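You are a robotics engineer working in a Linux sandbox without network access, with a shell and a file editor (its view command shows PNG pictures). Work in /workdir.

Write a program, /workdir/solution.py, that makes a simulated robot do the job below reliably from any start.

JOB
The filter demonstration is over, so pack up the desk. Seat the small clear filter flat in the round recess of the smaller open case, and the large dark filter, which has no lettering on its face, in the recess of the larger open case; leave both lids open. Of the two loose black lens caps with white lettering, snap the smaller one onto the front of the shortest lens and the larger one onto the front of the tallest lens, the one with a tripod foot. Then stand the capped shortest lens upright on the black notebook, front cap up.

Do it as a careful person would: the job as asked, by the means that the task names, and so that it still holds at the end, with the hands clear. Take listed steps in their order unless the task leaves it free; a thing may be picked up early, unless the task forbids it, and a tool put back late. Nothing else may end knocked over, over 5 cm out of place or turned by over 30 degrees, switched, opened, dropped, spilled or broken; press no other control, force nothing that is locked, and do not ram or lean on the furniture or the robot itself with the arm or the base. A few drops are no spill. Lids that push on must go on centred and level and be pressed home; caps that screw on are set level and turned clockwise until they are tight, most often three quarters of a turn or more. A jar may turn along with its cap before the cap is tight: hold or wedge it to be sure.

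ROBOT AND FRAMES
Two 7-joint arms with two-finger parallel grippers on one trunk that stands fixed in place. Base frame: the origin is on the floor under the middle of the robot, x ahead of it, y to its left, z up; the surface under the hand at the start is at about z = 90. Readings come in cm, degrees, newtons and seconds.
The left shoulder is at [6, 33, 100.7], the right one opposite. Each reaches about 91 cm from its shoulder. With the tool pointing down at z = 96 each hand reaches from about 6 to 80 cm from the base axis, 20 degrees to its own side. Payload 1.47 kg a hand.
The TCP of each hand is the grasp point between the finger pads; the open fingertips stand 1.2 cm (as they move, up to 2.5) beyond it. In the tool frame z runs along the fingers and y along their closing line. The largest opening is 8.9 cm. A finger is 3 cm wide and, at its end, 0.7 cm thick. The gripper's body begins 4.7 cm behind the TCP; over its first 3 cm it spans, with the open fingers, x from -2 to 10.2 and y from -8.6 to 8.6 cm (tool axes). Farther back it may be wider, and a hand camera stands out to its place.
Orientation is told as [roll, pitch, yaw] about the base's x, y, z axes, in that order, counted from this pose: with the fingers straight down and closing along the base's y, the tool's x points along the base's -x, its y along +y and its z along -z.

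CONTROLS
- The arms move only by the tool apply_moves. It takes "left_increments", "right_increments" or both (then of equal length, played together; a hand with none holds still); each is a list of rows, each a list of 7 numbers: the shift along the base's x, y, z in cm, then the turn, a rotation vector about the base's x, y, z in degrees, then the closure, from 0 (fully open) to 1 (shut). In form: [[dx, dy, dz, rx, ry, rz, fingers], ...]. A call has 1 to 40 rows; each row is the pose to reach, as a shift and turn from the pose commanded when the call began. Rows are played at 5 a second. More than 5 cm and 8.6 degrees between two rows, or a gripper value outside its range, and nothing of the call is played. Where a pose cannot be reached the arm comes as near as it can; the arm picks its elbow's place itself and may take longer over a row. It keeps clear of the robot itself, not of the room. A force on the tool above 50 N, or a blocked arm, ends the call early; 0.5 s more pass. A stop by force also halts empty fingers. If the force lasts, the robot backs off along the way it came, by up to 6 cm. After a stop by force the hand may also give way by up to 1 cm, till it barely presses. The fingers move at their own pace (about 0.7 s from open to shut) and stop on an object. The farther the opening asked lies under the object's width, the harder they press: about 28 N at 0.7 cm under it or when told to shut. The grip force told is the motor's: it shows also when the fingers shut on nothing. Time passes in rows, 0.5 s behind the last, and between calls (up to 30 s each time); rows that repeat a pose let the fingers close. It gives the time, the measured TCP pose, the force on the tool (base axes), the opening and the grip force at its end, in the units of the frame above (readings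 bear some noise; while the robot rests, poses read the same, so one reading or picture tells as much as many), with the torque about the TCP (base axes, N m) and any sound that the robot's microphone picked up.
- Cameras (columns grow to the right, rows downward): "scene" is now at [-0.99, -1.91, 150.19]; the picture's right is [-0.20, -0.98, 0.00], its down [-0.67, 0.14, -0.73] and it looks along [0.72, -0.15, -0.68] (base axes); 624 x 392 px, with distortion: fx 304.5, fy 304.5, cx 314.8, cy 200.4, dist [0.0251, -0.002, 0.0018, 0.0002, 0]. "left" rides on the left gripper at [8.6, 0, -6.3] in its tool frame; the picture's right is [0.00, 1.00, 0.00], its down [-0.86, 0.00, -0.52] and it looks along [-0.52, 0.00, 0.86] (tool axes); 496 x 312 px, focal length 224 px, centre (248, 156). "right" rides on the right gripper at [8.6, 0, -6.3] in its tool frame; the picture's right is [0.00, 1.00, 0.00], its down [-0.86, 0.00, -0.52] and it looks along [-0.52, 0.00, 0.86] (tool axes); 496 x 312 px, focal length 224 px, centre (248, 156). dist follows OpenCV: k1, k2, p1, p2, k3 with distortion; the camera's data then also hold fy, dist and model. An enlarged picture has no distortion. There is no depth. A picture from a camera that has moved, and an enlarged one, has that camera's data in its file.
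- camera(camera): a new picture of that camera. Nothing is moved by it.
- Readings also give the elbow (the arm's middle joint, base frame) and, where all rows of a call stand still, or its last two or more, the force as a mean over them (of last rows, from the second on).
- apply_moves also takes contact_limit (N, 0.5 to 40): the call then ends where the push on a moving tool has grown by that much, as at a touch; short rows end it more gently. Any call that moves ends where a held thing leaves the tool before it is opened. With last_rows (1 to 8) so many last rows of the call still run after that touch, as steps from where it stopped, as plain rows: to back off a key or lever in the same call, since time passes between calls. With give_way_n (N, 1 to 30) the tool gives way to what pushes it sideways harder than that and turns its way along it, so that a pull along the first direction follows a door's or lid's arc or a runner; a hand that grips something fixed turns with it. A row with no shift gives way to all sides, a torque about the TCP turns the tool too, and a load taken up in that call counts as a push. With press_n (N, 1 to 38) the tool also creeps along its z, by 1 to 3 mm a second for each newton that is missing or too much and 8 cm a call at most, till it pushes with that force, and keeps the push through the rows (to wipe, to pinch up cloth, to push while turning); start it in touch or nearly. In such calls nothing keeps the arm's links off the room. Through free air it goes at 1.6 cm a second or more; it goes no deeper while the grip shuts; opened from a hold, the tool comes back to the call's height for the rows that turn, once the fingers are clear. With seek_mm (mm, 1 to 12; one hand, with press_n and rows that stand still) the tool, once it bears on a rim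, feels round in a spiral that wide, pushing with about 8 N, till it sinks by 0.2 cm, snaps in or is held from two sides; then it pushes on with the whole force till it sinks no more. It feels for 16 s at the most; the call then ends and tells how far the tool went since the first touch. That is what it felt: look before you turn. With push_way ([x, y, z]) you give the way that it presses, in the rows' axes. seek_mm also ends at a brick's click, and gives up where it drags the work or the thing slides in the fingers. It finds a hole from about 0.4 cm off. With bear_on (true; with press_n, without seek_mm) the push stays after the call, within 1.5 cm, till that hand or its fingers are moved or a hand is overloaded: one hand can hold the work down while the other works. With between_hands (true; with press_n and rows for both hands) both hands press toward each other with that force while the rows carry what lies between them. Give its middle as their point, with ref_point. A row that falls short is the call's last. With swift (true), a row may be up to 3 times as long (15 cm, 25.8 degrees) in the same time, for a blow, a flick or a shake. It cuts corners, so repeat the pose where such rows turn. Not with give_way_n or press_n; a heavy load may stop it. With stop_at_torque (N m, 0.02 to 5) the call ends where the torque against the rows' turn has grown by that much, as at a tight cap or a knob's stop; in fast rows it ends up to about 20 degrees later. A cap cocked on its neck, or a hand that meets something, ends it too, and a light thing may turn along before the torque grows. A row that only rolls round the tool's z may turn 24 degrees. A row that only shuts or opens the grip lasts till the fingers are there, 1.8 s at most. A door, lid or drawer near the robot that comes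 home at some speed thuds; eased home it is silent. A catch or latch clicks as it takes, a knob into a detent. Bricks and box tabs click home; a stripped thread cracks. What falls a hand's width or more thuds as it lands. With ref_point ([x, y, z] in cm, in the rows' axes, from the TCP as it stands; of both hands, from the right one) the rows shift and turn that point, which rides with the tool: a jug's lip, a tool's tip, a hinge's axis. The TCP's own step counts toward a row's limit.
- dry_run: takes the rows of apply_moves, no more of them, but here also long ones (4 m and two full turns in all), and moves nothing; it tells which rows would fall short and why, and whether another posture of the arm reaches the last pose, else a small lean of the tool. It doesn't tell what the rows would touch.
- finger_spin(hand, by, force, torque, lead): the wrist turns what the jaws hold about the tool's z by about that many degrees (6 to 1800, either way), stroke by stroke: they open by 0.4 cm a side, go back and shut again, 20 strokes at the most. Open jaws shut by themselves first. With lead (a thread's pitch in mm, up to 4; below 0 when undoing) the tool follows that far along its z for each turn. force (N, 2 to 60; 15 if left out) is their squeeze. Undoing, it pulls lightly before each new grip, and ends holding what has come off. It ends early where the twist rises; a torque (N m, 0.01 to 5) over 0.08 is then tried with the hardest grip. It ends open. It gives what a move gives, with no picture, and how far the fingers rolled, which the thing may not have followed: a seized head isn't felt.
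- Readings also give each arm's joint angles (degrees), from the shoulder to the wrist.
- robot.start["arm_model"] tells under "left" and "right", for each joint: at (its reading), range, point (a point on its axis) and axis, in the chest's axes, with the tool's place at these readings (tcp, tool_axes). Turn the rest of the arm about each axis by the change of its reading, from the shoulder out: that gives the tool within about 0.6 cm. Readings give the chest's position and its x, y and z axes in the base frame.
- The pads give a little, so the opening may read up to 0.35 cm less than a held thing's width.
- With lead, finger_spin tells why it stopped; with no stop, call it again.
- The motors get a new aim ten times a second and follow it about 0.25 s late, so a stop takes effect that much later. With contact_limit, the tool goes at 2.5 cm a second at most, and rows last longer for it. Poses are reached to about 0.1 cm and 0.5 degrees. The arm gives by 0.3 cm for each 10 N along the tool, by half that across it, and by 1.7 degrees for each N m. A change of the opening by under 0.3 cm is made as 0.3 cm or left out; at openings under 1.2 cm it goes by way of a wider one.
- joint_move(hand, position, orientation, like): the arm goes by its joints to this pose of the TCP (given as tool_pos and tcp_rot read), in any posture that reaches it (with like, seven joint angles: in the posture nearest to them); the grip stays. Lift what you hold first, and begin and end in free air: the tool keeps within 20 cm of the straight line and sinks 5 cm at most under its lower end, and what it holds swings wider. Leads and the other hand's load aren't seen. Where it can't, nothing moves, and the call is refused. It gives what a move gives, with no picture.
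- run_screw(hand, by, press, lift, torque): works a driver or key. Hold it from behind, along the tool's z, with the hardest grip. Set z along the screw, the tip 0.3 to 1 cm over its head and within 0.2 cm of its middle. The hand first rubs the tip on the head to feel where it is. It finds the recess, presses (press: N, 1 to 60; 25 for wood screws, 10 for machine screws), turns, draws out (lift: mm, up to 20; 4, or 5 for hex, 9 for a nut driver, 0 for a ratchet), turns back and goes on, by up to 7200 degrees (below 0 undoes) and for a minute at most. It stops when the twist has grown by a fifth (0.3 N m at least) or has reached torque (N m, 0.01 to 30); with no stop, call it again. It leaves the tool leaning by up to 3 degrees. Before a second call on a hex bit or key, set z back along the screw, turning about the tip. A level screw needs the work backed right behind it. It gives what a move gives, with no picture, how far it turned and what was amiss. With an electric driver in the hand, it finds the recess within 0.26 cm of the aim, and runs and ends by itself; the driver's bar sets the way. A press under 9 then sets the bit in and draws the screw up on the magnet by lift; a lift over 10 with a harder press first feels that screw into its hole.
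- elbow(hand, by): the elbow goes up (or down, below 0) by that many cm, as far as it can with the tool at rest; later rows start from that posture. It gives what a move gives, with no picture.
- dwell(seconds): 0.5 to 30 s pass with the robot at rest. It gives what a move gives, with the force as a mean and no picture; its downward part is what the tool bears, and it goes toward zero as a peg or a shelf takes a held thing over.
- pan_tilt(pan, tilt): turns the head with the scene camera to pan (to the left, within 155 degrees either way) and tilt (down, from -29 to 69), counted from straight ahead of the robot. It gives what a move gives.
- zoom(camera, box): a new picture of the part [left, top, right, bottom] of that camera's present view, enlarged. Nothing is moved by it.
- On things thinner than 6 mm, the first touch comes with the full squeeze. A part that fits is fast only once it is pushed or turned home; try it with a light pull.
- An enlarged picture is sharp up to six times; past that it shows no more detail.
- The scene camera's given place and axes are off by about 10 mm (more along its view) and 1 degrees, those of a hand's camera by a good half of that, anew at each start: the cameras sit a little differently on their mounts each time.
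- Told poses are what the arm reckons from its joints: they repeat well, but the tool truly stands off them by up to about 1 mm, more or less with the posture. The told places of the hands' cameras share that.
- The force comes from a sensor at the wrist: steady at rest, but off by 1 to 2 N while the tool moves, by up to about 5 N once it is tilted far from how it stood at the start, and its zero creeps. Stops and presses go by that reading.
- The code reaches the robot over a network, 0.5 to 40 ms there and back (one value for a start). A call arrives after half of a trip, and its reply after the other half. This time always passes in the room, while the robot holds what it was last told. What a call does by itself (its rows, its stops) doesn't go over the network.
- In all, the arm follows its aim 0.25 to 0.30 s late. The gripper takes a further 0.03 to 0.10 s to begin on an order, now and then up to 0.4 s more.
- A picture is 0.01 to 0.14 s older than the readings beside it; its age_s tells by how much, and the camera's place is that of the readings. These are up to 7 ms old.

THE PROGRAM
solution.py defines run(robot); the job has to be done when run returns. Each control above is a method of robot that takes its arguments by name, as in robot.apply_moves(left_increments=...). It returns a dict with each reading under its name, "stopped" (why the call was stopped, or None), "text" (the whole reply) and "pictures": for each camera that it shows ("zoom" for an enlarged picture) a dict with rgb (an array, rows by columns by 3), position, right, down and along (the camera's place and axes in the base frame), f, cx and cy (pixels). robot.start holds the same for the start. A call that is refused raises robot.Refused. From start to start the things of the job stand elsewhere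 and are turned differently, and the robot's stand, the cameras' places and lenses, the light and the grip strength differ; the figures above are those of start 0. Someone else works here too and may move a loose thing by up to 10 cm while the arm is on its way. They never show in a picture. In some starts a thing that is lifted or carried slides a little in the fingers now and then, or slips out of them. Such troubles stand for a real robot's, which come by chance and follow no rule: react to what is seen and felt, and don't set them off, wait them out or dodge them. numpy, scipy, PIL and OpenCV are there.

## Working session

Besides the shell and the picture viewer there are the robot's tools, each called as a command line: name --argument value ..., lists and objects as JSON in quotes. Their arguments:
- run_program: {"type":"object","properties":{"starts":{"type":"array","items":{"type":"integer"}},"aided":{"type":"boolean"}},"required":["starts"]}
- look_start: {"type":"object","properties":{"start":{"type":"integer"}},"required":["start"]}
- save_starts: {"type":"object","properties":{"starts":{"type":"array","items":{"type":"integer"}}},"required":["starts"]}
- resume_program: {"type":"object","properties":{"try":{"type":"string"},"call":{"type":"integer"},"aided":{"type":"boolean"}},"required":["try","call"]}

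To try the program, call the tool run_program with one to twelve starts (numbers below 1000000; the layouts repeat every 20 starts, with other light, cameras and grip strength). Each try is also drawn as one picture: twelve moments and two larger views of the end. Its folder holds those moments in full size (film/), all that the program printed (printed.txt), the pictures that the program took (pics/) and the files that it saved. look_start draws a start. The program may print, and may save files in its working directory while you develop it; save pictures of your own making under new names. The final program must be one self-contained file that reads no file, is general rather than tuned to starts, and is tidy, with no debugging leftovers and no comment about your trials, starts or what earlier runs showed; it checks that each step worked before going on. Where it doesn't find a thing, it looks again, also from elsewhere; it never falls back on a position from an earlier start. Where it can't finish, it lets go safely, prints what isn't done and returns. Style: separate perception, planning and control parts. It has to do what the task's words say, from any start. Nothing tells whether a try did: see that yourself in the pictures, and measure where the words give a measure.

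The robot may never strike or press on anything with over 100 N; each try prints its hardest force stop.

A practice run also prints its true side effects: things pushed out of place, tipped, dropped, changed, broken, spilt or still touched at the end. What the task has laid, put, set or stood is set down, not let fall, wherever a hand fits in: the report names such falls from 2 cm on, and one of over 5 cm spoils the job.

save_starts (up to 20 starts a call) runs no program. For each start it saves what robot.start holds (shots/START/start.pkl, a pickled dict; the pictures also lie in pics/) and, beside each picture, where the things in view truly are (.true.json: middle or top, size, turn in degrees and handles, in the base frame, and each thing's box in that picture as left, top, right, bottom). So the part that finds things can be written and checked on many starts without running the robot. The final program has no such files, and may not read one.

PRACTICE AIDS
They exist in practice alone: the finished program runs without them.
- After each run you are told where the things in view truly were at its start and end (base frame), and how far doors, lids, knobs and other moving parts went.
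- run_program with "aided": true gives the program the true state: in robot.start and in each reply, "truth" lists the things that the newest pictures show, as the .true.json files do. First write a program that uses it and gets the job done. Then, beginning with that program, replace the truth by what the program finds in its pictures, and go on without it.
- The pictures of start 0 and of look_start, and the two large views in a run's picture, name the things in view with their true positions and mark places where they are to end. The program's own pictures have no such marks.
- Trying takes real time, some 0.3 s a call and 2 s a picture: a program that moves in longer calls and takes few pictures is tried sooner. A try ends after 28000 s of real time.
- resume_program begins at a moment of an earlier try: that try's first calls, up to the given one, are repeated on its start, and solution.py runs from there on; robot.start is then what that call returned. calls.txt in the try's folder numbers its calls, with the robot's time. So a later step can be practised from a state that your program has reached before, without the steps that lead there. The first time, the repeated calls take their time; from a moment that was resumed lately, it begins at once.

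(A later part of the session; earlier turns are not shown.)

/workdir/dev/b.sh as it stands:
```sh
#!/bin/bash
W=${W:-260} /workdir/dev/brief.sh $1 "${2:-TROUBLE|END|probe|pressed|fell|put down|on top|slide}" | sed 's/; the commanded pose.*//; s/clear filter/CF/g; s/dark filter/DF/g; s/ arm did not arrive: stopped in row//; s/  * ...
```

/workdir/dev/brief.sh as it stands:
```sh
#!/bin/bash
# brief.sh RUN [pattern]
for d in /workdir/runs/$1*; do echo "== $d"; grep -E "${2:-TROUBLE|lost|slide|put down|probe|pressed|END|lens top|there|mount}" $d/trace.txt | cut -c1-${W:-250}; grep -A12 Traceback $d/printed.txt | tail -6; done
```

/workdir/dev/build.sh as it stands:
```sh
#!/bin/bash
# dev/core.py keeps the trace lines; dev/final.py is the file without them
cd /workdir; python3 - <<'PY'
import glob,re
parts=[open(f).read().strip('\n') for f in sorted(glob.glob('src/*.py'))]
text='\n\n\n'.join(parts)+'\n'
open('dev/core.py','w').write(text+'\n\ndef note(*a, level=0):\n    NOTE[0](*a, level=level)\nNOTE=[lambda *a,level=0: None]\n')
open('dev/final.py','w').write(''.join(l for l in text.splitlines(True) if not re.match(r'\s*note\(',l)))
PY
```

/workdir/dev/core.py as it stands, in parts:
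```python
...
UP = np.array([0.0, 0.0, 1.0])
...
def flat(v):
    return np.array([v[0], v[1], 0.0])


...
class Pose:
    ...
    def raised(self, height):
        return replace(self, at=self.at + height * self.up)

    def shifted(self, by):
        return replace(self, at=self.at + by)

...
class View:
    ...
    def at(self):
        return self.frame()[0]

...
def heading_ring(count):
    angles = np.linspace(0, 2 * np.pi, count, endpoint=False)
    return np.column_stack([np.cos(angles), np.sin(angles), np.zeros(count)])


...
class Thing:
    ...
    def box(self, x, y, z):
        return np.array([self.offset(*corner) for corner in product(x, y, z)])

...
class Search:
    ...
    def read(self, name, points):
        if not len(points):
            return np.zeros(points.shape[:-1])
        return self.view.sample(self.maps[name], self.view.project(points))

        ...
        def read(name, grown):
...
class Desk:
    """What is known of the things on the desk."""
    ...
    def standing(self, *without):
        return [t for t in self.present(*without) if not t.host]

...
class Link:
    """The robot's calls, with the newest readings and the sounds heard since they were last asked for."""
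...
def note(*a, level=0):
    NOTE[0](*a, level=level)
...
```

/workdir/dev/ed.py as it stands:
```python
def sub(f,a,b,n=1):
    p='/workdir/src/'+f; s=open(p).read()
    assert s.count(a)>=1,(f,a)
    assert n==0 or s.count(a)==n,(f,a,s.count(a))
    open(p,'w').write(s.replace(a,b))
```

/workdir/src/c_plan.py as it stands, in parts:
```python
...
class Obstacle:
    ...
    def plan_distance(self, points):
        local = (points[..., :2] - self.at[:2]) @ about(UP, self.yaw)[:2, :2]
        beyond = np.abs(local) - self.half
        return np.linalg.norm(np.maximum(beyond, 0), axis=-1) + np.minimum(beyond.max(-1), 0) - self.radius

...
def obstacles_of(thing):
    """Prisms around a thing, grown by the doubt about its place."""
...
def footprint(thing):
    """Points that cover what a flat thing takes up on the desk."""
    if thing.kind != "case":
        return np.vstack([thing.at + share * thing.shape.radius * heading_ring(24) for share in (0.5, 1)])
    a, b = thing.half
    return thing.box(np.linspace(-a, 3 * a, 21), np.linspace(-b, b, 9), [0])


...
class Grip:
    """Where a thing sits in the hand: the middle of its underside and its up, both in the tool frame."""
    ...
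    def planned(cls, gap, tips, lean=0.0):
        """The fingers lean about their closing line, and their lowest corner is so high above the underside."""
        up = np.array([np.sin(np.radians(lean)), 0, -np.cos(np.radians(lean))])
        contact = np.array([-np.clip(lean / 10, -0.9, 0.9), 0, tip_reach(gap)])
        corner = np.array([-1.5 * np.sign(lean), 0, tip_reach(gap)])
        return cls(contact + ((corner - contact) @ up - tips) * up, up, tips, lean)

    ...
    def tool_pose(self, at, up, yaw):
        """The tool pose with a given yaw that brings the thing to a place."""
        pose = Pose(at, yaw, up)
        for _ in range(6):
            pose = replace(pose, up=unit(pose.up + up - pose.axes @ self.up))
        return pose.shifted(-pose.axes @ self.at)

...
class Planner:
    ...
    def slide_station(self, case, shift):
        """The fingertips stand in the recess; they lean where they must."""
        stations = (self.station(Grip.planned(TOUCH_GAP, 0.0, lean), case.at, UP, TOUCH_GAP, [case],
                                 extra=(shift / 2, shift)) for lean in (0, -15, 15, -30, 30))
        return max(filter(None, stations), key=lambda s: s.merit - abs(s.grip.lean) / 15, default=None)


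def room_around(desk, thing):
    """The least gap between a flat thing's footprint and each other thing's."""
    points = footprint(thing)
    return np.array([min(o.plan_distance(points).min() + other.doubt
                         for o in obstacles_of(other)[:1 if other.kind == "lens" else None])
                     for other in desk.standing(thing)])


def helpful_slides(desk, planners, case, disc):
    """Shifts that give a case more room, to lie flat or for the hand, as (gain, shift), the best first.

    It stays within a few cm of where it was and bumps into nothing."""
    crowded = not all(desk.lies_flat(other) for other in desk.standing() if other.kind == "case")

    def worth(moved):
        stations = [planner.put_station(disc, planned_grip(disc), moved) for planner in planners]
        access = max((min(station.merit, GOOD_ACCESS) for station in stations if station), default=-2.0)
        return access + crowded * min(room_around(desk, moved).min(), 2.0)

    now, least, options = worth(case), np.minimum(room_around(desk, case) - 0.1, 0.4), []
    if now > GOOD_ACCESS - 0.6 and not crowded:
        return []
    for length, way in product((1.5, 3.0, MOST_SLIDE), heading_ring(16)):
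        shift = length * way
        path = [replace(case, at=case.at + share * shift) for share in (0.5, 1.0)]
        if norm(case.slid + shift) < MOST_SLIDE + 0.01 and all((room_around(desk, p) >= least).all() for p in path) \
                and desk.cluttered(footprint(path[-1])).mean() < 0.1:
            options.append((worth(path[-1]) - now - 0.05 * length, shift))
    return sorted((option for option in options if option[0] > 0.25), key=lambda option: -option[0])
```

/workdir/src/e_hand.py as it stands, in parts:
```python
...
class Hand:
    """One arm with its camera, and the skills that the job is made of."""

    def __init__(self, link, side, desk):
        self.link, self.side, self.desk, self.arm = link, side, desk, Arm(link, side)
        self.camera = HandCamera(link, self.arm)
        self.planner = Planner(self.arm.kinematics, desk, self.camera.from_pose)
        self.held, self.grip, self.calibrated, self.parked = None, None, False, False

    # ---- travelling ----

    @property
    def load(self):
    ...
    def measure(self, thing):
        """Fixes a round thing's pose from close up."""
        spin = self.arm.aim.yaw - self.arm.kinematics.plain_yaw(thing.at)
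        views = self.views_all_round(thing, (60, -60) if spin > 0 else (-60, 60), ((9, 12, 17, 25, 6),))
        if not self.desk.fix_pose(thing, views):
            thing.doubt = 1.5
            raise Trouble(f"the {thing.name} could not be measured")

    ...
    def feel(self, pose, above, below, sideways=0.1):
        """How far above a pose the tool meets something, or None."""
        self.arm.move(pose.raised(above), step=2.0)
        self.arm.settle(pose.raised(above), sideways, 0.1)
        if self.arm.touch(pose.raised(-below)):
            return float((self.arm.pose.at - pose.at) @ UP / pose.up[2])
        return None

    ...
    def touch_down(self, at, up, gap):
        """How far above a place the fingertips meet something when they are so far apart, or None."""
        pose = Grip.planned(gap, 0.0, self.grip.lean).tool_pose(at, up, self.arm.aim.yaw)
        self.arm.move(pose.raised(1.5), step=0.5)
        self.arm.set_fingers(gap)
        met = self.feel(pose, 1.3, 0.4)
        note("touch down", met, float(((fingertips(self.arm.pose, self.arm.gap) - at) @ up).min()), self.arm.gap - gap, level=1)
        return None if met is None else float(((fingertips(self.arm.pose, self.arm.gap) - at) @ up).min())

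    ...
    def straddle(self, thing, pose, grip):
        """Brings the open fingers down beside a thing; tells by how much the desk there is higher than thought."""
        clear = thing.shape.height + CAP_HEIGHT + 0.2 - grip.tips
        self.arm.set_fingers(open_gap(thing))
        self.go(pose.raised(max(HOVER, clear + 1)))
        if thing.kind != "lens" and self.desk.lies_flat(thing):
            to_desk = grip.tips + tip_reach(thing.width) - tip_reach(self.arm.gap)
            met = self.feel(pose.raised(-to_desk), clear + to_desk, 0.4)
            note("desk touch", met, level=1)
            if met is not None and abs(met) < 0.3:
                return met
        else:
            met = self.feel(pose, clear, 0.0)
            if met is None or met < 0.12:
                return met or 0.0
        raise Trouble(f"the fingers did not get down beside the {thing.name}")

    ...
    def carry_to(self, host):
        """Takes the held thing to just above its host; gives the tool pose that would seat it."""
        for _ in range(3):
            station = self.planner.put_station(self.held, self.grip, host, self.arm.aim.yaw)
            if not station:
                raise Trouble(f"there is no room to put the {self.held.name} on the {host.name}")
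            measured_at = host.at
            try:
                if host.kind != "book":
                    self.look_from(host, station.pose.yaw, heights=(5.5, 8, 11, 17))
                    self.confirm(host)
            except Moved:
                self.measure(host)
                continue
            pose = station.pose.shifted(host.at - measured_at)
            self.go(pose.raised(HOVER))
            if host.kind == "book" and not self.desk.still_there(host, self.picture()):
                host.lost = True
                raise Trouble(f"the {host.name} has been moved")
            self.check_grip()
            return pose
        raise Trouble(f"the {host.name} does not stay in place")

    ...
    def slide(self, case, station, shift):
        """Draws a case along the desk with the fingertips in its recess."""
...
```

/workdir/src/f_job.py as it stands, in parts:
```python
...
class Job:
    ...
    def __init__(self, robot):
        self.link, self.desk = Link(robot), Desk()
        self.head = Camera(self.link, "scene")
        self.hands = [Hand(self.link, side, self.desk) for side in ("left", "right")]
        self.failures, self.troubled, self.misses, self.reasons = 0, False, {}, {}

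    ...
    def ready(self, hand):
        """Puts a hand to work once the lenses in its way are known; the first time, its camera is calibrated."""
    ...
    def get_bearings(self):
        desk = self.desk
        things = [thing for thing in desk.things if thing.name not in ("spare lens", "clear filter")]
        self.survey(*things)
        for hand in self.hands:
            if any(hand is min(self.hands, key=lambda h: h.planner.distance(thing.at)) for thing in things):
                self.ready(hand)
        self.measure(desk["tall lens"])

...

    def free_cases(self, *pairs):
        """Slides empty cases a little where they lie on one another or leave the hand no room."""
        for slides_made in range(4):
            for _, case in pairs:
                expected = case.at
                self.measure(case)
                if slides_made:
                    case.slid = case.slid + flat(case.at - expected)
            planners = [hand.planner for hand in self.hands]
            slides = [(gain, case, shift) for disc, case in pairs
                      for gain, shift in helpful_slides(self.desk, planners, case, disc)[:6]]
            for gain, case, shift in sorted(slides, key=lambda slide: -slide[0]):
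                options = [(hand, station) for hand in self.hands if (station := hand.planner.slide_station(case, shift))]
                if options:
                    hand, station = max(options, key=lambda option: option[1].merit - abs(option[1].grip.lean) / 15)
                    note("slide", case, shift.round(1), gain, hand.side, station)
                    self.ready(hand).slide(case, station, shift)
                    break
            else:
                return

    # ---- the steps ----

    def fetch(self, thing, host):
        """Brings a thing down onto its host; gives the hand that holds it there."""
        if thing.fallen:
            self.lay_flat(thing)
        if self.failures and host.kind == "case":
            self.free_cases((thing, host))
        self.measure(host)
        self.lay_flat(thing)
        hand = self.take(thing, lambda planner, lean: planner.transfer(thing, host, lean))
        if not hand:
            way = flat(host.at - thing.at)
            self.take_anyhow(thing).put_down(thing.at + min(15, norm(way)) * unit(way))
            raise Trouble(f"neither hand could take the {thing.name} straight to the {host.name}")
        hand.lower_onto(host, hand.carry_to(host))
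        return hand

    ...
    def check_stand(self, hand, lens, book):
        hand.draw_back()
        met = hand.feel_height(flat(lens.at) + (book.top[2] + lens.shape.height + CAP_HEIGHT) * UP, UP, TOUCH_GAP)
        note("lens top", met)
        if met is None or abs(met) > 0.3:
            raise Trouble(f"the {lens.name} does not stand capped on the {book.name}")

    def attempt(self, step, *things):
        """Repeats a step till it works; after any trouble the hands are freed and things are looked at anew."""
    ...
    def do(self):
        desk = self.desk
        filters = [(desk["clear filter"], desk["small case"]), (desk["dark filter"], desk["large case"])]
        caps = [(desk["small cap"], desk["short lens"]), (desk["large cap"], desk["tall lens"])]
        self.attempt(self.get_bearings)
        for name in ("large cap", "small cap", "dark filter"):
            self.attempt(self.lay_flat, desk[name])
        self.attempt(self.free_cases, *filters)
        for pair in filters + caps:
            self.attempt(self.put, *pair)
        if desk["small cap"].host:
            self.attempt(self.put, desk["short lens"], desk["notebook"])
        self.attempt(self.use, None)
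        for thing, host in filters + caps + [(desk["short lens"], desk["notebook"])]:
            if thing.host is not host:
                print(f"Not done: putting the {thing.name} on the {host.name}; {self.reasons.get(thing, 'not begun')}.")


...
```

```bash
cd /workdir/dev; cat > /tmp/e3.py <<'EOF'
from ed import sub
sub('e_hand.py','''    """One arm with its camera, and the skills that the job is made of."""
''','''    """One arm with its camera, and the skills that the job is made of.

    The arms' readings differ a little: the offset is how much higher than its known height this hand felt the desk."""
''')
sub('e_hand.py','''        self.held, self.grip, self.calibrated, self.parked = None, None, False, False
''','''        self.held, self.grip, self.offset, self.calibrated, self.parked = None, None, 0.0, False, False
''')
sub('e_hand.py','''        pose = Grip.planned(gap, 0.0, self.grip.lean).tool_pose(at, up, self.arm.aim.yaw)
''','''        at = at + self.offset * UP
        pose = Grip.planned(gap, 0.0, self.grip.lean).tool_pose(at, up, self.arm.aim.yaw)
''')
sub('e_hand.py','''        """Brings the open fingers down beside a thing; tells by how much the desk there is higher than thought."""
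''','''        """Brings the open fingers down beside a thing; tells by how much it lies higher than thought."""
''')
sub('e_hand.py','''            if met is not None and abs(met) < 0.3:
                return met
        else:
            met = self.feel(pose, clear, 0.0)
            if met is None or met < 0.12:
                return met or 0.0
''','''            if met is not None and abs(met) < 0.4:
                self.offset = met
                return met
        else:
            met = self.feel(pose.raised(self.offset), clear, 0.0)
            if met is None or met < 0.12:
                return self.offset + (met or 0.0)
''')
sub('e_hand.py','''            pose = station.pose.shifted(host.at - measured_at)
''','''            pose = station.pose.shifted(host.at - measured_at).raised(self.offset)
''')
sub('f_job.py','''        if met is None or abs(met) > 0.3:
''','''        if met is None or not -0.25 < met < 0.5:
''')
# sliding
sub('c_plan.py','''    """Points that cover what a flat thing takes up on the desk."""
    if thing.kind != "case":
        return np.vstack([thing.at + share * thing.shape.radius * heading_ring(24) for share in (0.5, 1)])
    a, b = thing.half
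    return thing.box(np.linspace(-a, 3 * a, 21), np.linspace(-b, b, 9), [0])
''','''    """Points that cover what a thing takes up on the desk."""
    if thing.kind not in ("case", "book"):
        return thing.at + thing.shape.radius * heading_ring(24)
    a, b = thing.half
    return thing.box(np.linspace(-a, 3 * a if thing.kind == "case" else a, 21), np.linspace(-b, b, 9), [0])
''')
sub('c_plan.py','''    """The least gap between a flat thing's footprint and each other thing's."""
    points = footprint(thing)
    return np.array([min(o.plan_distance(points).min() + other.doubt
                         for o in obstacles_of(other)[:1 if other.kind == "lens" else None])
                     for other in desk.standing(thing)])
''','''    """The gap between a thing's footprint and each other thing's; below zero, how far it must go to get clear."""
    ways = heading_ring(180).T
    extent = (footprint(thing) @ ways).max(0)
    return np.array([((footprint(other) @ ways).min(0) - extent).max() for other in desk.standing(thing)])
''')
sub('c_plan.py','''        return access + crowded * min(room_around(desk, moved).min(), 2.0)
''','''        return access + crowded * min(room_around(desk, moved).min(), 1.5)
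''')
sub('c_plan.py','''if option[0] > 0.25)''','''if option[0] > 0.4)''')
s=open('/workdir/src/f_job.py').read()
a=s.index('    def free_cases(self, *pairs):'); b=s.index('    # ---- the steps ----')
s=s[:a]+'''    def free_cases(self):
        """Slides empty cases a little where they lie on one another or leave the hand no room.

        The upper one goes first, since the lower one would carry it along."""
        pairs, planners = [pair for pair in self.filters if not pair[0].host], [hand.planner for hand in self.hands]
        for slides_made in range(5):
            for _, case in pairs:
                expected = case.at
                self.measure(case)
                if slides_made:
                    case.slid = case.slid + flat(case.at - expected)
            slides = [(gain + 10 * case.at[2], case, shift) for disc, case in pairs
                      for gain, shift in helpful_slides(self.desk, planners, case, disc)[:6]]
            for _, case, shift in sorted(slides, key=lambda slide: -slide[0]):
                options = [(hand, station) for hand in self.hands
                           if (station := hand.planner.slide_station(case, shift))]
                if options:
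                    hand, station = max(options, key=lambda option: option[1].merit - abs(option[1].grip.lean) / 15)
                    note("slide", case, shift.round(1), case.slid.round(1), hand.side, station)
                    self.ready(hand).slide(case, station, shift)
                    break
            else:
                return

'''+s[b:]
open('/workdir/src/f_job.py','w').write(s)
sub('f_job.py','self.free_cases((thing, host))','self.free_cases()')
sub('f_job.py','self.attempt(self.free_cases, *filters)','self.attempt(self.free_cases)')
sub('f_job.py','''        self.link, self.desk = Link(robot), Desk()
''','''        self.link, self.desk = Link(robot), (desk := Desk())
        self.filters = [(desk["clear filter"], desk["small case"]), (desk["dark filter"], desk["large case"])]
        self.caps = [(desk["small cap"], desk["short lens"]), (desk["large cap"], desk["tall lens"])]
''')
sub('f_job.py','''        desk = self.desk
        filters = [(desk["clear filter"], desk["small case"]), (desk["dark filter"], desk["large case"])]
        caps = [(desk["small cap"], desk["short lens"]), (desk["large cap"], desk["tall lens"])]
''','''        desk, last = self.desk, (self.desk["short lens"], self.desk["notebook"])
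''')
sub('f_job.py','for pair in filters + caps:','for pair in self.filters + self.caps:')
sub('f_job.py','self.attempt(self.put, desk["short lens"], desk["notebook"])','self.attempt(self.put, *last)')
sub('f_job.py','in filters + caps + [(desk["short lens"], desk["notebook"])]:','in self.filters + self.caps + [last]:')
EOF
PYTHONPATH=. python3 /tmp/e3.py && bash build.sh && python3 -c "import final"; cat plan_all.py | head -50
```

```text
import sys; sys.path.insert(0,'/workdir/dev')
from data import *
TT=pickle.load(open('/workdir/dev/truth.pkl','rb'))
def draw(s,k=4.6):
    o,T=TT[s]; W,H=int(104*k),int(64*k); im=np.full((H,W,3),235,np.uint8)
    oy=60 if s==29 else 48
    P=lambda p:(int((oy-p[1])*k),int((80-p[0])*k))
    def poly(c,yaw,x0,x1,b,col): cv2.polylines(im,[np.array([P(c+about(UP,yaw)@[x,y,0]) for x,y in((x0,-b),(x1,-b),(x1,b),(x0,b))])],True,col,1,cv2.LINE_AA)
    for n,r,col in(('uv',3,(200,120,0)),('pol',3.94,(0,0,0)),('cap58',3,(0,0,200)),('cap77',3.96,(0,0,200)),('prime',3.68,(0,120,0)),('tele',4.3,(0,120,0))):
        cv2.circle(im,P(o[n]['at']),int(r*k),col,2,cv2.LINE_AA)
    poly(o['tele']['at'],o['tele']['yaw'],4,7.9,1.7,(0,120,0))
    for n,a,b,r in(('c58',3.9,3.55,3.09),('c77',4.85,4.5,4.04)):
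        y=o[n]['yaw']-90; poly(o[n]['at'],y,-a,a,b,(120,0,120)); poly(o[n]['at'],y,a,3*a,b,(180,120,180)); cv2.circle(im,P(o[n]['at']),int(r*k),(120,0,120),1,cv2.LINE_AA)
    poly(o['book']['at'],o['book']['yaw'],-10.5,10.5,7.75,(60,60,60))
    K=kin(s)
    for kk in K.values(): cv2.circle(im,P(kk.shoulder),int(70*k),(150,150,150),1)
    cv2.putText(im,f"{s%20} "+' '.join(f"{n}:{T[NAMES[n]].get('tilt')}" for n in('pol','uv','c58','c77') if T[NAMES[n]].get('tilt')),(4,14),0,.5,(0,0,255),1); cv2.rectangle(im,(0,0),(W-1,H-1),(0,0,0))
    return im
ims=[draw(s) for s in range(20,40)]
cv2.imwrite('/workdir/view/a.png',np.vstack([np.hstack(ims[i:i+4]) for i in range(0,20,4)]))
print(TT[20][1][NAMES['c58']],TT[20][1][NAMES['book']],list(TT[20][1]))
```

run_program --starts '[96,98,99,87,80,85]' --aided true

```text
start 96: the program ran to its end; ended at 981 s after 602 calls; force stops 0; side effects: none; picture: runs/040_start96/film.png
truly, at the start (base frame, cm): 58mm UV filter middle [36.8, -8.5, 90.3], turned 44.0 degrees; 58mm UV filter case top [62.5, 2.9, 90.7], turned -16.0 degrees; 77mm polarizing filter middle [39.2, -8.0, 90.9], turned -89.0 degrees; 77mm polarizing filter case top [54.0, -8.1, 90.9], turned 90.0 degrees; standard prime lens middle [48.0, -21.0, 93.6], turned -90.0 degrees; telephoto zoom lens middle [52.0, 20.0, 101.5], turned -90.0 degrees; standard prime rear cap middle [48.0, -21.0, 90.7], turned -90.0 degrees; notebook middle [52.0, -38.0, 90.6], turned -90.0 degrees; telephoto lens focus ring middle [52.0, 20.0, 107.3], turned to 0.0 degrees (shut 0.0, open 110.0); telephoto lens zoom ring middle [52.0, 20.0, 102.5], turned to 0.0 degrees (shut 0.0, open 80.0); tripod collar middle [52.0, 18.6, 97.2], turned to 0.0 degrees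 (shut 0.0, open 90.0); telephoto zoom front cap middle [38.0, 20.0, 90.4], turned -90.0 degrees; standard lens focus ring middle [48.0, -21.0, 94.9], turned to 0.0 degrees (shut 0.0, open 110.0); standard prime front cap middle [37.0, -24.0, 90.4], turned -90.0 degrees; 77mm polarizer ring middle [39.2, -8.0, 91.3], turned to 0.0 degrees (shut 0.0, open 360.0); telephoto zoom rear cap middle [52.0, 20.0, 90.7], turned -90.0 degrees
truly, at the end (base frame, cm): 58mm UV filter middle [62.4, 5.8, 90.7], turned 77.0 degrees; 58mm UV filter case top [62.4, 5.9, 90.3], turned -15.0 degrees; 77mm polarizing filter middle [54.0, -12.4, 90.5], turned -83.0 degrees; 77mm polarizing filter case top [54.0, -12.3, 90.3], turned 90.0 degrees; standard prime lens middle [52.1, -38.1, 94.9], turned -97.0 degrees; telephoto zoom lens middle [52.1, 20.1, 101.5], turned -90.0 degrees; standard prime rear cap middle [52.1, -38.1, 92.0], turned -97.0 degrees; notebook middle [52.0, -38.0, 90.6], turned -90.0 degrees
truly, parts that move: telephoto lens focus ring turns from 0 (shut) to 110 (open) degrees: 0 at the start, 0 to 0 on the way, 0 at the end; telephoto lens zoom ring turns from 0 (shut) to 80 (open) degrees: 0 at the start, 0 to 0 on the way, 0 at the end; tripod collar turns from 0 (shut) to 90 (open) degrees: 0 at the start, 0 to 0 on the way, 0 at the end; standard lens focus ring turns from 0 (shut) to 110 (open) degrees: 0 at the start, 0 to 1.4 on the way, 1.4 at the end; 77mm polarizer ring turns from 0 (shut) to 360 (open) degrees: 0 at the start, -0.2 to 0 on the way, -0.1 at the end; 58mm UV filter case lid turns from 0 (shut) to 175 (open) degrees: 175 at the start, 175 to 175 on the way, 175 at the end; 77mm polarizing filter case lid turns from 0 (shut) to 175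 (open) degrees: 175 at the start, 175 to 175 on the way, 175 at the end; 58mm neutral density filter case lid turns from 0 (shut) to 175 (open) degrees: -0 at the start, -0 to -0 on the way, -0 at the end
cpu 29 pics 95

start 98: the program ran to its end; ended at 1407 s after 851 calls; force stops 0; side effects: none; picture: runs/040_start98/film.png
truly, at the start (base frame, cm): 58mm UV filter middle [42.0, 0.7, 90.3], turned -147.0 degrees; 58mm UV filter case top [64.4, -5.5, 90.3], turned -176.0 degrees; 77mm polarizing filter middle [39.0, -13.0, 90.2], turned -90.0 degrees; 77mm polarizing filter case top [54.0, -12.8, 90.6], turned 91.0 degrees; standard prime lens middle [48.0, -26.0, 93.6], turned -90.0 degrees; telephoto zoom lens middle [52.0, 15.0, 101.5], turned -90.0 degrees; standard prime rear cap middle [48.0, -26.0, 90.7], turned -90.0 degrees; notebook middle [52.0, -43.0, 90.6], turned -90.0 degrees; telephoto lens focus ring middle [52.0, 15.0, 107.3], turned to 0.0 degrees (shut 0.0, open 110.0); telephoto lens zoom ring middle [52.0, 15.0, 102.5], turned to 0.0 degrees (shut 0.0, open 80.0); tripod collar middle [52.0, 13.6, 97.2], turned to 0.0 degrees (shut 0.0, open 90.0); telephoto zoom front cap middle [38.0, 15.0, 90.4], turned -90.0 degrees; 77mm polarizer ring middle [39.0, -13.0, 90.6], turned to -0.0 degrees (shut 0.0, open 360.0); telephoto zoom rear cap middle [52.0, 15.0, 90.7], turned -90.0 degrees; standard lens focus ring middle [48.0, -26.0, 94.9], turned to 0.0 degrees (shut 0.0, open 110.0)
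truly, at the end (base frame, cm): 58mm UV filter middle [61.7, -5.5, 90.7], turned -95.0 degrees; 58mm UV filter case top [61.8, -5.5, 90.3], turned 178.0 degrees; 77mm polarizing filter middle [40.4, -12.4, 90.2], turned -45.0 degrees; 77mm polarizing filter case top [53.0, -15.7, 90.3], turned 91.0 degrees; standard prime lens middle [52.0, -43.0, 94.9], turned -92.0 degrees; telephoto zoom lens middle [52.0, 14.9, 101.5], turned -90.0 degrees; standard prime rear cap middle [52.0, -43.0, 92.0], turned -92.0 degrees; notebook middle [52.0, -43.0, 90.6], turned -90.0 degrees
truly, parts that move: telephoto lens focus ring turns from 0 (shut) to 110 (open) degrees: 0 at the start, 0 to 0 on the way, 0 at the end; telephoto lens zoom ring turns from 0 (shut) to 80 (open) degrees: 0 at the start, 0 to 0 on the way, 0 at the end; tripod collar turns from 0 (shut) to 90 (open) degrees: 0 at the start, 0 to 0 on the way, 0 at the end; 77mm polarizer ring turns from 0 (shut) to 360 (open) degrees: -0 at the start, -0 to 5.7 on the way, 5.7 at the end; standard lens focus ring turns from 0 (shut) to 110 (open) degrees: 0 at the start, 0 to 0.1 on the way, 0.1 at the end; 58mm UV filter case lid turns from 0 (shut) to 175 (open) degrees: 175 at the start, 175 to 175 on the way, 175 at the end; 77mm polarizing filter case lid turns from 0 (shut) to 175 (open) degrees: 175 at the start, 162 to 175 on the way, 175 at the end; 58mm polarizing filter case lid turns from 0 (shut) to 175 (open) degrees: -0 at the start, -0 to -0 on the way, -0 at the end
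Not done: putting the clear filter on the small case; the fingers missed the clear filter.
Not done: putting the dark filter on the large case; the small case is not in sight.
cpu 40 pics 164

start 99: the program ran to its end; ended at 1634 s after 1055 calls; force stops 0; side effects: none; picture: runs/040_start99/film.png
truly, at the start (base frame, cm): 58mm UV filter middle [33.3, -1.3, 90.3], turned 156.0 degrees; 58mm UV filter case top [62.1, 4.4, 90.7], turned -55.0 degrees; 77mm polarizing filter middle [34.0, -8.0, 90.5], turned -90.0 degrees; 77mm polarizing filter case top [48.7, -8.4, 90.7], turned 92.0 degrees; standard prime lens middle [43.0, -21.0, 93.6], turned -90.0 degrees; telephoto zoom lens middle [47.0, 20.0, 101.5], turned -90.0 degrees; standard prime rear cap middle [43.0, -21.0, 90.7], turned -90.0 degrees; notebook middle [47.0, -38.0, 90.6], turned -90.0 degrees; telephoto lens focus ring middle [47.0, 20.0, 107.3], turned to 0.0 degrees (shut 0.0, open 110.0); telephoto lens zoom ring middle [47.0, 20.0, 102.5], turned to 0.0 degrees (shut 0.0, open 80.0); tripod collar middle [47.0, 18.6, 97.2], turned to 0.0 degrees (shut 0.0, open 90.0); 77mm polarizer ring middle [34.0, -8.0, 90.9], turned to 0.0 degrees (shut 0.0, open 360.0); telephoto zoom front cap middle [33.0, 20.0, 90.4], turned -90.0 degrees; telephoto zoom rear cap middle [47.0, 20.0, 90.7], turned -90.0 degrees; 77mm polarizing filter case middle [48.7, -8.4, 90.7], turned 92.0 degrees; standard lens focus ring middle [43.0, -21.0, 94.9], turned to 0.0 degrees (shut 0.0, open 110.0)
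truly, at the end (base frame, cm): 58mm UV filter middle [62.0, 7.4, 90.7], turned -126.0 degrees; 58mm UV filter case top [62.0, 7.4, 90.3], turned -53.0 degrees; 77mm polarizing filter middle [48.8, -8.3, 90.5], turned -114.0 degrees; 77mm polarizing filter case top [48.8, -8.4, 90.3], turned 92.0 degrees; standard prime lens middle [47.1, -38.1, 94.9], turned -95.0 degrees; telephoto zoom lens middle [47.0, 19.9, 101.5], turned -90.0 degrees; standard prime rear cap middle [47.1, -38.1, 92.0], turned -95.0 degrees; notebook middle [47.0, -38.0, 90.6], turned -90.0 degrees
truly, parts that move: telephoto lens focus ring turns from 0 (shut) to 110 (open) degrees: 0 at the start, 0 to 0 on the way, 0 at the end; telephoto lens zoom ring turns from 0 (shut) to 80 (open) degrees: 0 at the start, 0 to 0 on the way, 0 at the end; tripod collar turns from 0 (shut) to 90 (open) degrees: 0 at the start, 0 to 0 on the way, 0 at the end; 77mm polarizer ring turns from 0 (shut) to 360 (open) degrees: 0 at the start, -0.9 to 0 on the way, -0.9 at the end; standard lens focus ring turns from 0 (shut) to 110 (open) degrees: 0 at the start, 0 to 0 on the way, 0 at the end; wide lens focus ring turns from 0 (shut) to 110 (open) degrees: 0 at the start, 0 to 0 on the way, 0 at the end; 58mm UV filter case lid turns from 0 (shut) to 175 (open) degrees: 175 at the start, 175 to 175 on the way, 175 at the end; 77mm polarizing filter case lid turns from 0 (shut) to 175 (open) degrees: 175 at the start, 175 to 175 on the way, 175 at the end
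cpu 33 pics 136

start 87: the program ran to its end; ended at 1117 s after 683 calls; force stops 0; side effects: none; picture: runs/040_start87/film.png
truly, at the start (base frame, cm): 58mm UV filter middle [39.7, 3.7, 90.3], turned -165.0 degrees; 58mm UV filter case top [72.5, 11.3, 90.7], turned -43.0 degrees; 77mm polarizing filter middle [44.0, -3.0, 90.2], turned -90.0 degrees; 77mm polarizing filter case top [58.9, -3.1, 90.6], turned 91.0 degrees; standard prime lens middle [53.0, -16.0, 93.6], turned -90.0 degrees; telephoto zoom lens middle [57.0, 25.0, 101.5], turned -90.0 degrees; standard prime rear cap middle [53.0, -16.0, 90.7], turned -90.0 degrees; notebook middle [57.0, -33.0, 90.6], turned -90.0 degrees; telephoto lens focus ring middle [57.0, 25.0, 107.3], turned to 0.0 degrees (shut 0.0, open 110.0); telephoto lens zoom ring middle [57.0, 25.0, 102.5], turned to 0.0 degrees (shut 0.0, open 80.0); standard lens focus ring middle [53.0, -16.0, 94.9], turned to 0.0 degrees (shut 0.0, open 110.0); standard prime front cap middle [42.0, -19.0, 90.4], turned -90.0 degrees; tripod collar middle [57.0, 23.6, 97.2], turned to 0.0 degrees (shut 0.0, open 90.0); telephoto zoom front cap middle [43.0, 25.0, 90.4], turned -90.0 degrees; 77mm polarizer ring middle [44.0, -3.0, 90.6], turned to 0.0 degrees (shut 0.0, open 360.0); telephoto zoom rear cap middle [57.0, 25.0, 90.7], turned -90.0 degrees
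truly, at the end (base frame, cm): 58mm UV filter middle [71.3, 13.9, 90.7], turned -50.0 degrees; 58mm UV filter case top [71.3, 13.9, 90.3], turned -41.0 degrees; 77mm polarizing filter middle [58.1, -2.9, 90.5], turned -62.0 degrees; 77mm polarizing filter case top [58.1, -2.9, 90.3], turned 97.0 degrees; standard prime lens middle [57.0, -33.0, 94.9], turned -89.0 degrees; telephoto zoom lens middle [57.1, 25.0, 101.5], turned -90.0 degrees; standard prime rear cap middle [57.0, -33.0, 92.0], turned -89.0 degrees; notebook middle [57.0, -33.0, 90.6], turned -90.0 degrees
truly, parts that move: telephoto lens focus ring turns from 0 (shut) to 110 (open) degrees: 0 at the start, 0 to 0 on the way, 0 at the end; telephoto lens zoom ring turns from 0 (shut) to 80 (open) degrees: 0 at the start, 0 to 0 on the way, 0 at the end; standard lens focus ring turns from 0 (shut) to 110 (open) degrees: 0 at the start, 0 to 0 on the way, 0 at the end; tripod collar turns from 0 (shut) to 90 (open) degrees: 0 at the start, 0 to 0 on the way, 0 at the end; 77mm polarizer ring turns from 0 (shut) to 360 (open) degrees: 0 at the start, -0.2 to 0 on the way, -0.2 at the end; 58mm UV filter case lid turns from 0 (shut) to 175 (open) degrees: 175 at the start, 175 to 175 on the way, 175 at the end; 77mm polarizing filter case lid turns from 0 (shut) to 175 (open) degrees: 175 at the start, 175 to 175 on the way, 175 at the end; 58mm neutral density filter case lid turns from 0 (shut) to 175 (open) degrees: -0 at the start, -0 to -0 on the way, -0 at the end
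cpu 46 pics 112

start 80: the program ran to its end; ended at 757 s after 504 calls; force stops 0; side effects: none; picture: runs/040_start80/film.png
truly, at the start (base frame, cm): 58mm UV filter middle [42.4, -4.5, 90.3], turned -67.0 degrees; 58mm UV filter case top [59.4, 1.5, 90.3], turned 147.0 degrees; 77mm polarizing filter middle [34.0, -13.0, 90.2], turned -90.0 degrees; 77mm polarizing filter case top [49.0, -13.0, 90.3], turned 90.0 degrees; standard prime lens middle [43.0, -26.0, 93.6], turned -90.0 degrees; telephoto zoom lens middle [47.0, 15.0, 101.5], turned -90.0 degrees; standard prime rear cap middle [43.0, -26.0, 90.7], turned -90.0 degrees; notebook middle [47.0, -43.0, 90.6], turned -90.0 degrees; telephoto lens focus ring middle [47.0, 15.0, 107.3], turned to 0.0 degrees (shut 0.0, open 110.0); telephoto lens zoom ring middle [47.0, 15.0, 102.5], turned to 0.0 degrees (shut 0.0, open 80.0); tripod collar middle [47.0, 13.6, 97.2], turned to 0.0 degrees (shut 0.0, open 90.0); standard lens focus ring middle [43.0, -26.0, 94.9], turned to 0.0 degrees (shut 0.0, open 110.0); 77mm polarizer ring middle [34.0, -13.0, 90.6], turned to -0.0 degrees (shut 0.0, open 360.0); standard prime front cap middle [32.0, -29.0, 90.4], turned -90.0 degrees; telephoto zoom rear cap middle [47.0, 15.0, 90.7], turned -90.0 degrees; 58mm UV filter case middle [59.4, 1.5, 90.4], turned 147.0 degrees
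truly, at the end (base frame, cm): 58mm UV filter middle [59.4, 1.4, 90.7], turned -32.0 degrees; 58mm UV filter case top [59.4, 1.5, 90.3], turned 147.0 degrees; 77mm polarizing filter middle [49.0, -13.0, 90.5], turned -90.0 degrees; 77mm polarizing filter case top [49.0, -13.0, 90.3], turned 90.0 degrees; standard prime lens middle [47.4, -43.1, 94.9], turned -94.0 degrees; telephoto zoom lens middle [47.1, 14.9, 101.5], turned -90.0 degrees; standard prime rear cap middle [47.4, -43.1, 92.0], turned -94.0 degrees; notebook middle [47.0, -43.0, 90.6], turned -90.0 degrees
truly, parts that move: telephoto lens focus ring turns from 0 (shut) to 110 (open) degrees: 0 at the start, 0 to 0 on the way, 0 at the end; telephoto lens zoom ring turns from 0 (shut) to 80 (open) degrees: 0 at the start, 0 to 0 on the way, 0 at the end; tripod collar turns from 0 (shut) to 90 (open) degrees: 0 at the start, 0 to 0 on the way, 0 at the end; standard lens focus ring turns from 0 (shut) to 110 (open) degrees: 0 at the start, 0 to 0 on the way, 0 at the end; 77mm polarizer ring turns from 0 (shut) to 360 (open) degrees: -0 at the start, -0 to 0.2 on the way, 0.2 at the end; 77mm polarizing filter case lid turns from 0 (shut) to 175 (open) degrees: 175 at the start, 175 to 175 on the way, 175 at the end; 58mm UV filter case lid turns from 0 (shut) to 175 (open) degrees: 175 at the start, 175 to 175 on the way, 175 at the end; 58mm neutral density filter case lid turns from 0 (shut) to 175 (open) degrees: -0 at the start, -0 to -0 on the way, -0 at the end
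cpu 15 pics 72

start 85: the program ran to its end; ended at 1180 s after 735 calls; force stops 0; side effects: none; picture: runs/040_start85/film.png
truly, at the start (base frame, cm): 58mm UV filter middle [32.8, 3.6, 90.3], turned 166.0 degrees; 58mm UV filter case top [55.9, 14.8, 90.3], turned 65.0 degrees; 77mm polarizing filter middle [39.0, -3.0, 90.2], turned -90.0 degrees; 77mm polarizing filter case top [54.0, -3.0, 90.3], turned 90.0 degrees; standard prime lens middle [48.0, -16.0, 93.6], turned -90.0 degrees; telephoto zoom lens middle [52.0, 25.0, 101.5], turned -90.0 degrees; standard prime rear cap middle [48.0, -16.0, 90.7], turned -90.0 degrees; notebook middle [52.0, -33.0, 90.6], turned -90.0 degrees; telephoto lens focus ring middle [52.0, 25.0, 107.3], turned to 0.0 degrees (shut 0.0, open 110.0); telephoto lens zoom ring middle [52.0, 25.0, 102.5], turned to 0.0 degrees (shut 0.0, open 80.0); tripod collar middle [52.0, 23.6, 97.2], turned to 0.0 degrees (shut 0.0, open 90.0); standard lens focus ring middle [48.0, -16.0, 94.9], turned to 0.0 degrees (shut 0.0, open 110.0); telephoto zoom front cap middle [38.0, 25.0, 90.4], turned -90.0 degrees; standard prime front cap middle [37.0, -19.0, 90.4], turned -90.0 degrees; 77mm polarizer ring middle [39.0, -3.0, 90.6], turned to -0.0 degrees (shut 0.0, open 360.0); telephoto zoom rear cap middle [52.0, 25.0, 90.7], turned -90.0 degrees
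truly, at the end (base frame, cm): 58mm UV filter middle [57.5, 11.0, 90.7], turned -95.0 degrees; 58mm UV filter case top [57.6, 11.0, 90.3], turned 66.0 degrees; 77mm polarizing filter middle [54.0, -3.0, 90.5], turned -60.0 degrees; 77mm polarizing filter case top [54.0, -3.0, 90.3], turned 90.0 degrees; standard prime lens middle [52.5, -32.8, 94.9], turned -92.0 degrees; telephoto zoom lens middle [52.1, 25.0, 101.5], turned -90.0 degrees; standard prime rear cap middle [52.5, -32.8, 92.0], turned -92.0 degrees; notebook middle [52.0, -33.0, 90.6], turned -90.0 degrees
truly, parts that move: telephoto lens focus ring turns from 0 (shut) to 110 (open) degrees: 0 at the start, 0 to 0 on the way, 0 at the end; telephoto lens zoom ring turns from 0 (shut) to 80 (open) degrees: 0 at the start, 0 to 0 on the way, 0 at the end; tripod collar turns from 0 (shut) to 90 (open) degrees: 0 at the start, 0 to 0 on the way, 0 at the end; standard lens focus ring turns from 0 (shut) to 110 (open) degrees: 0 at the start, 0 to 0 on the way, 0 at the end; 77mm polarizer ring turns from 0 (shut) to 360 (open) degrees: -0 at the start, -0.1 to -0 on the way, -0.1 at the end; 58mm UV filter case lid turns from 0 (shut) to 175 (open) degrees: 175 at the start, 175 to 175 on the way, 175 at the end; 77mm polarizing filter case lid turns from 0 (shut) to 175 (open) degrees: 175 at the start, 175 to 175 on the way, 175 at the end; 58mm polarizing filter case lid turns from 0 (shut) to 175 (open) degrees: -0 at the start, -0 to -0 on the way, -0 at the end
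cpu 28 pics 126
```

```bash
cd /workdir; dev/b.sh 040 'TROUBLE|END|probe|pressed|fell|lens top|on top|slide' | sed 's/ short lens \[.*//; s/ tall lens \[.*//'
```

```text
== 040_start80
338s #41 probe CF 0.35 0.69 0.05
446s #49 probe DF 0.35 0.74 0.05
553s #57 pressed small cap [42.9 -26.0 t0 z96.1 y-98.0] 17 snap None 0.14
685s #65 pressed large cap [47.1 14.9 t0 z112.0 y-90.0] 20 snap None 0.09
749s #71 lens top 0.11
END CF: [ 0. -0.1 0.3] t0/0 z[90.3, 91.0] | DF: [0. 0. 0.1] t0/0 z[90.3, 90.8] | small cap: [0. 0. 2.9] t0/0 z[97.4, 98.2] | large cap: [ 0. 0. 10.8] t0/0 z[112.0, 112.7] | short lens: [ 0.4 -0.1 4.3] t0/0 z[92.1, 97.6]
== 040_start85
242s #33 slide small case [55.9 14.8 t0 z90.0 y65.0] [ 1.6 -3.9 0. ] [0. 0. 0.] left (merit 1.36 yaw 120 lean 30)
359s #47 TROUBLE the left 9 (left hand): the held thing left the tool
359s #47 fell CF [49.0 5.9 t0 z90.0 y-166.0] [54. 5.6 90. ] [54. 5.6 96. ]
372s #49 on top CF [49.0 5.9 t0 z90.0 y-166.0] small case None
384s #51 on top CF [49.0 5.9 t0 z90.0 y-166.0] large case None
495s #68 TROUBLE the fingers missed the CF
672s #82 probe CF 0.33 0.63 0.01
778s #90 probe DF 0.33 0.74 0.07
840s #97 TROUBLE the right 6 (right hand): the held thing left the tool
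840s #97 fell small cap [40.2 -18.6 t0 z90.0 y-88.0] [ 46. -17.7 90. ] [ 46. -17.7 101.7]
851s #99 on top small cap [40.2 -18.6 t0 z90.0 y-88.0] short lens None
989s #111 pressed small cap [48.1 -16.2 t0 z96.1 y-81.0] 20 snap None 0.10
1108s #119 pressed large cap [52.1 25.0 t0 z112.0 y-86.0] 20 snap None 0.07
1172s #125 lens top 0.04
END CF: [0. 0. 0.3] t0/0 z[90.3, 91.0] | DF: [0. 0. 0.1] t0/0 z[90.3, 90.8] | small cap: [0. 0. 2.9] t0/0 z[97.4, 98.2] | large cap: [ 0. 0. 10.8] t0/0 z[112.0, 112.7] | short lens: [0.5 0.2 4.3] t0/0 z[92.1, 97.6]
== 040_start87
270s #38 slide small case [72.5 11.3 t5 z90.0 y-43.0] [-1.1 2.8 0. ] [0. 0. 0.] left (merit 3.68 yaw 202 lean 15)
381s #53 TROUBLE the CF has been moved
504s #67 TROUBLE the CF does not meet the small case where it should
698s #81 probe CF 0.37 0.67 0.01
802s #89 probe DF 0.39 0.74 0.01
917s #97 pressed small cap [53.3 -16.2 t0 z96.1 y-92.0] 17 snap None 0.12
1044s #105 pressed large cap [57.1 25.0 t0 z112.0 y-87.0] 20 snap None 0.15
1109s #111 lens top 0.08
END CF: [0. 0. 0.3] t0/0 z[90.3, 91.0] | DF: [0. 0. 0.1] t0/0 z[90.3, 90.8] | small cap: [0. 0. 2.9] t0/0 z[97.4, 98.2] | large cap: [ 0. 0. 10.8] t0/0 z[112.0, 112.7] | short lens: [0. 0. 4.3] t0/0 z[92.1, 97.6]
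== 040_start96
319s #42 slide large case [54.0 -8.1 t5 z90.0 y90.0] [-0. -4.2 0. ] [0. 0. 0.] right (merit 4.40 yaw 208 lean 0)
380s #49 slide small case [62.5 3.0 t5 z90.0 y-16.0] [0. 3. 0.] [-0.1 0.1 0. ] left (merit 4.10 yaw 152 lean 0)
565s #64 probe CF 0.33 0.68 0.05
685s #72 probe DF 0.34 0.73 0.06
792s #80 pressed small cap [47.9 -20.9 t0 z96.1 y-91.0] 20 snap None 0.10
905s #88 pressed large cap [52.1 20.0 t0 z112.0 y-84.0] 20 snap None 0.12
973s #94 lens top 0.11
END CF: [ 0. -0.1 0.3] t0/0 z[90.3, 91.0] | DF: [ 0. -0.1 0.1] t0/0 z[90.3, 90.8] | small cap: [0. 0. 2.9] t0/0 z[97.4, 98.2] | large cap: [ 0. -0.1 10.8] t0/0 z[112.0, 112.7] | short lens: [ 0.1 -0.1 4.3] t0/0 z[92.1, 97.6]
== 040_start98
251s #37 slide large case [54.0 -12.8 t4 z90.0 y91.0] [-1.1 -2.8 0. ] [0. 0. 0.] right (merit 4.40 yaw 203 lean 0)
415s #52 probe CF 0.33 0.69 0.07
423s #52 TROUBLE the fingers missed the CF
437s #54 on top CF [64.2 -5.3 t0 z90.3 y-89.0] small case [64.34691304 -5.36402291 90.31617132]
449s #54 TROUBLE the fingers missed the CF
464s #56 on top CF [64.0 -5.3 t0 z90.3 y-91.0] small case [64.18691304 -5.35735625 90.31617132]
476s #56 TROUBLE the fingers missed the CF
491s #58 on top CF [64.3 -5.2 t0 z90.3 y-90.0] small case [64.39191304 -5.36402291 90.31617132]
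503s #58 TROUBLE the fingers missed the CF
517s #60 on top CF [63.7 -5.4 t0 z90.3 y-92.0] small case [63.95691304 -5.39402291 90.31617132]
529s #60 TROUBLE the fingers missed the CF
543s #62 on top CF [63.4 -5.5 t0 z90.3 y-94.0] small case [63.57191304 -5.50402291 90.31617132]
555s #62 TROUBLE the fingers missed the CF
570s #64 on top CF [63.0 -5.6 t0 z90.3 y-95.0] small case [63.19091304 -5.54802291 90.31617132]
581s #64 TROUBLE the fingers missed the CF
596s #66 on top CF [62.2 -5.5 t0 z90.3 y-95.0] small case [62.36024637 -5.46402291 90.31617132]
608s #66 TROUBLE the fingers missed the CF
721s #74 probe DF 0.35 0.82 0.14
730s #74 TROUBLE the DF did not lie flat in its recess
732s #74 TROUBLE the right 8 (right hand): the held thing left the tool
732s #74 fell DF [52.3 -12.4 t2 z90.5 y-42.0] [ 48.9 -13.3 90. ] [ 48.9 -13.3 95.6]
745s #76 on top DF [52.3 -12.4 t2 z90.5 y-42.0] large case [ 52.31680373 -12.51259983 90.33829697]
815s #82 TROUBLE the small case could not be measured
861s #89 TROUBLE the small case is not in sight
902s #97 TROUBLE the small case is not in sight
949s #105 TROUBLE the small case is not in sight
1041s #125 TROUBLE the small case is not in sight
1108s #141 TROUBLE the small case is not in sight
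1217s #149 pressed small cap [48.0 -26.0 t0 z96.1 y-88.0] 20 snap None 0.13
1335s #157 pressed large cap [52.0 14.9 t0 z112.0 y-82.0] 17 snap None 0.12
1400s #163 lens top 0.06
END CF: [-0.1 0. 0.3] t0/0 z[90.3, 91.0] | DF: [-12.6 3.3 -0.2] t0/0 z[90.0, 90.5] | small cap: [0. 0. 2.9] t0/0 z[97.4, 98.2] | large cap: [ 0. 0. 10.9] t0/0 z[112.0, 112.7] | short lens: [0. 0. 4.3] t0/0 z[92.1, 97.6]
== 040_start99
303s #42 slide small case [62.1 4.4 t5 z90.0 y-55.0] [0. 3. 0.] [0. 0. 0.] left (merit 4.13 yaw 153 lean 0)
495s #57 probe CF 0.37 0.79 0.14
504s #57 TROUBLE the CF did not lie flat in its recess
699s #71 probe CF 0.37 0.67 0.01
815s #79 probe DF 0.35 0.71 0.02
922s #87 pressed small cap [43.0 -21.2 t0 z96.1 y-91.0] 20 snap None 0.12
1051s #95 pressed large cap [47.0 19.9 t0 z112.0 y-78.0] 20 snap None 0.00
1060s #95 TROUBLE the fingers missed the large cap
1072s #97 on top large cap [47.0 19.9 t0 z112.0 y-78.0]
1225s #108 pressed large cap [47.0 19.9 t0 z112.0 y-88.0] 20 snap None 0.02
1234s #108 TROUBLE the fingers missed the large cap
1248s #110 on top large cap [47.0 19.9 t0 z112.0 y-88.0]
1425s #121 pressed large cap [47.0 19.9 t0 z112.0 y-97.0] 20 snap None 0.00
1434s #121 TROUBLE the large cap did not snap on
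1561s #129 pressed large cap [47.0 19.8 t0 z112.0 y-77.0] 20 snap None 0.06
1626s #135 lens top 0.09
END CF: [0. 0. 0.3] t0/0 z[90.3, 91.0] | DF: [0. 0.1 0.1] t0/0 z[90.3, 90.8] | small cap: [0. 0. 2.9] t0/0 z[97.4, 98.2] | large cap: [ 0. -0.1 10.8] t0/0 z[112.0, 112.7] | short lens: [ 0.1 -0.1 4.3] t0/0 z[92.1, 97.6]
```

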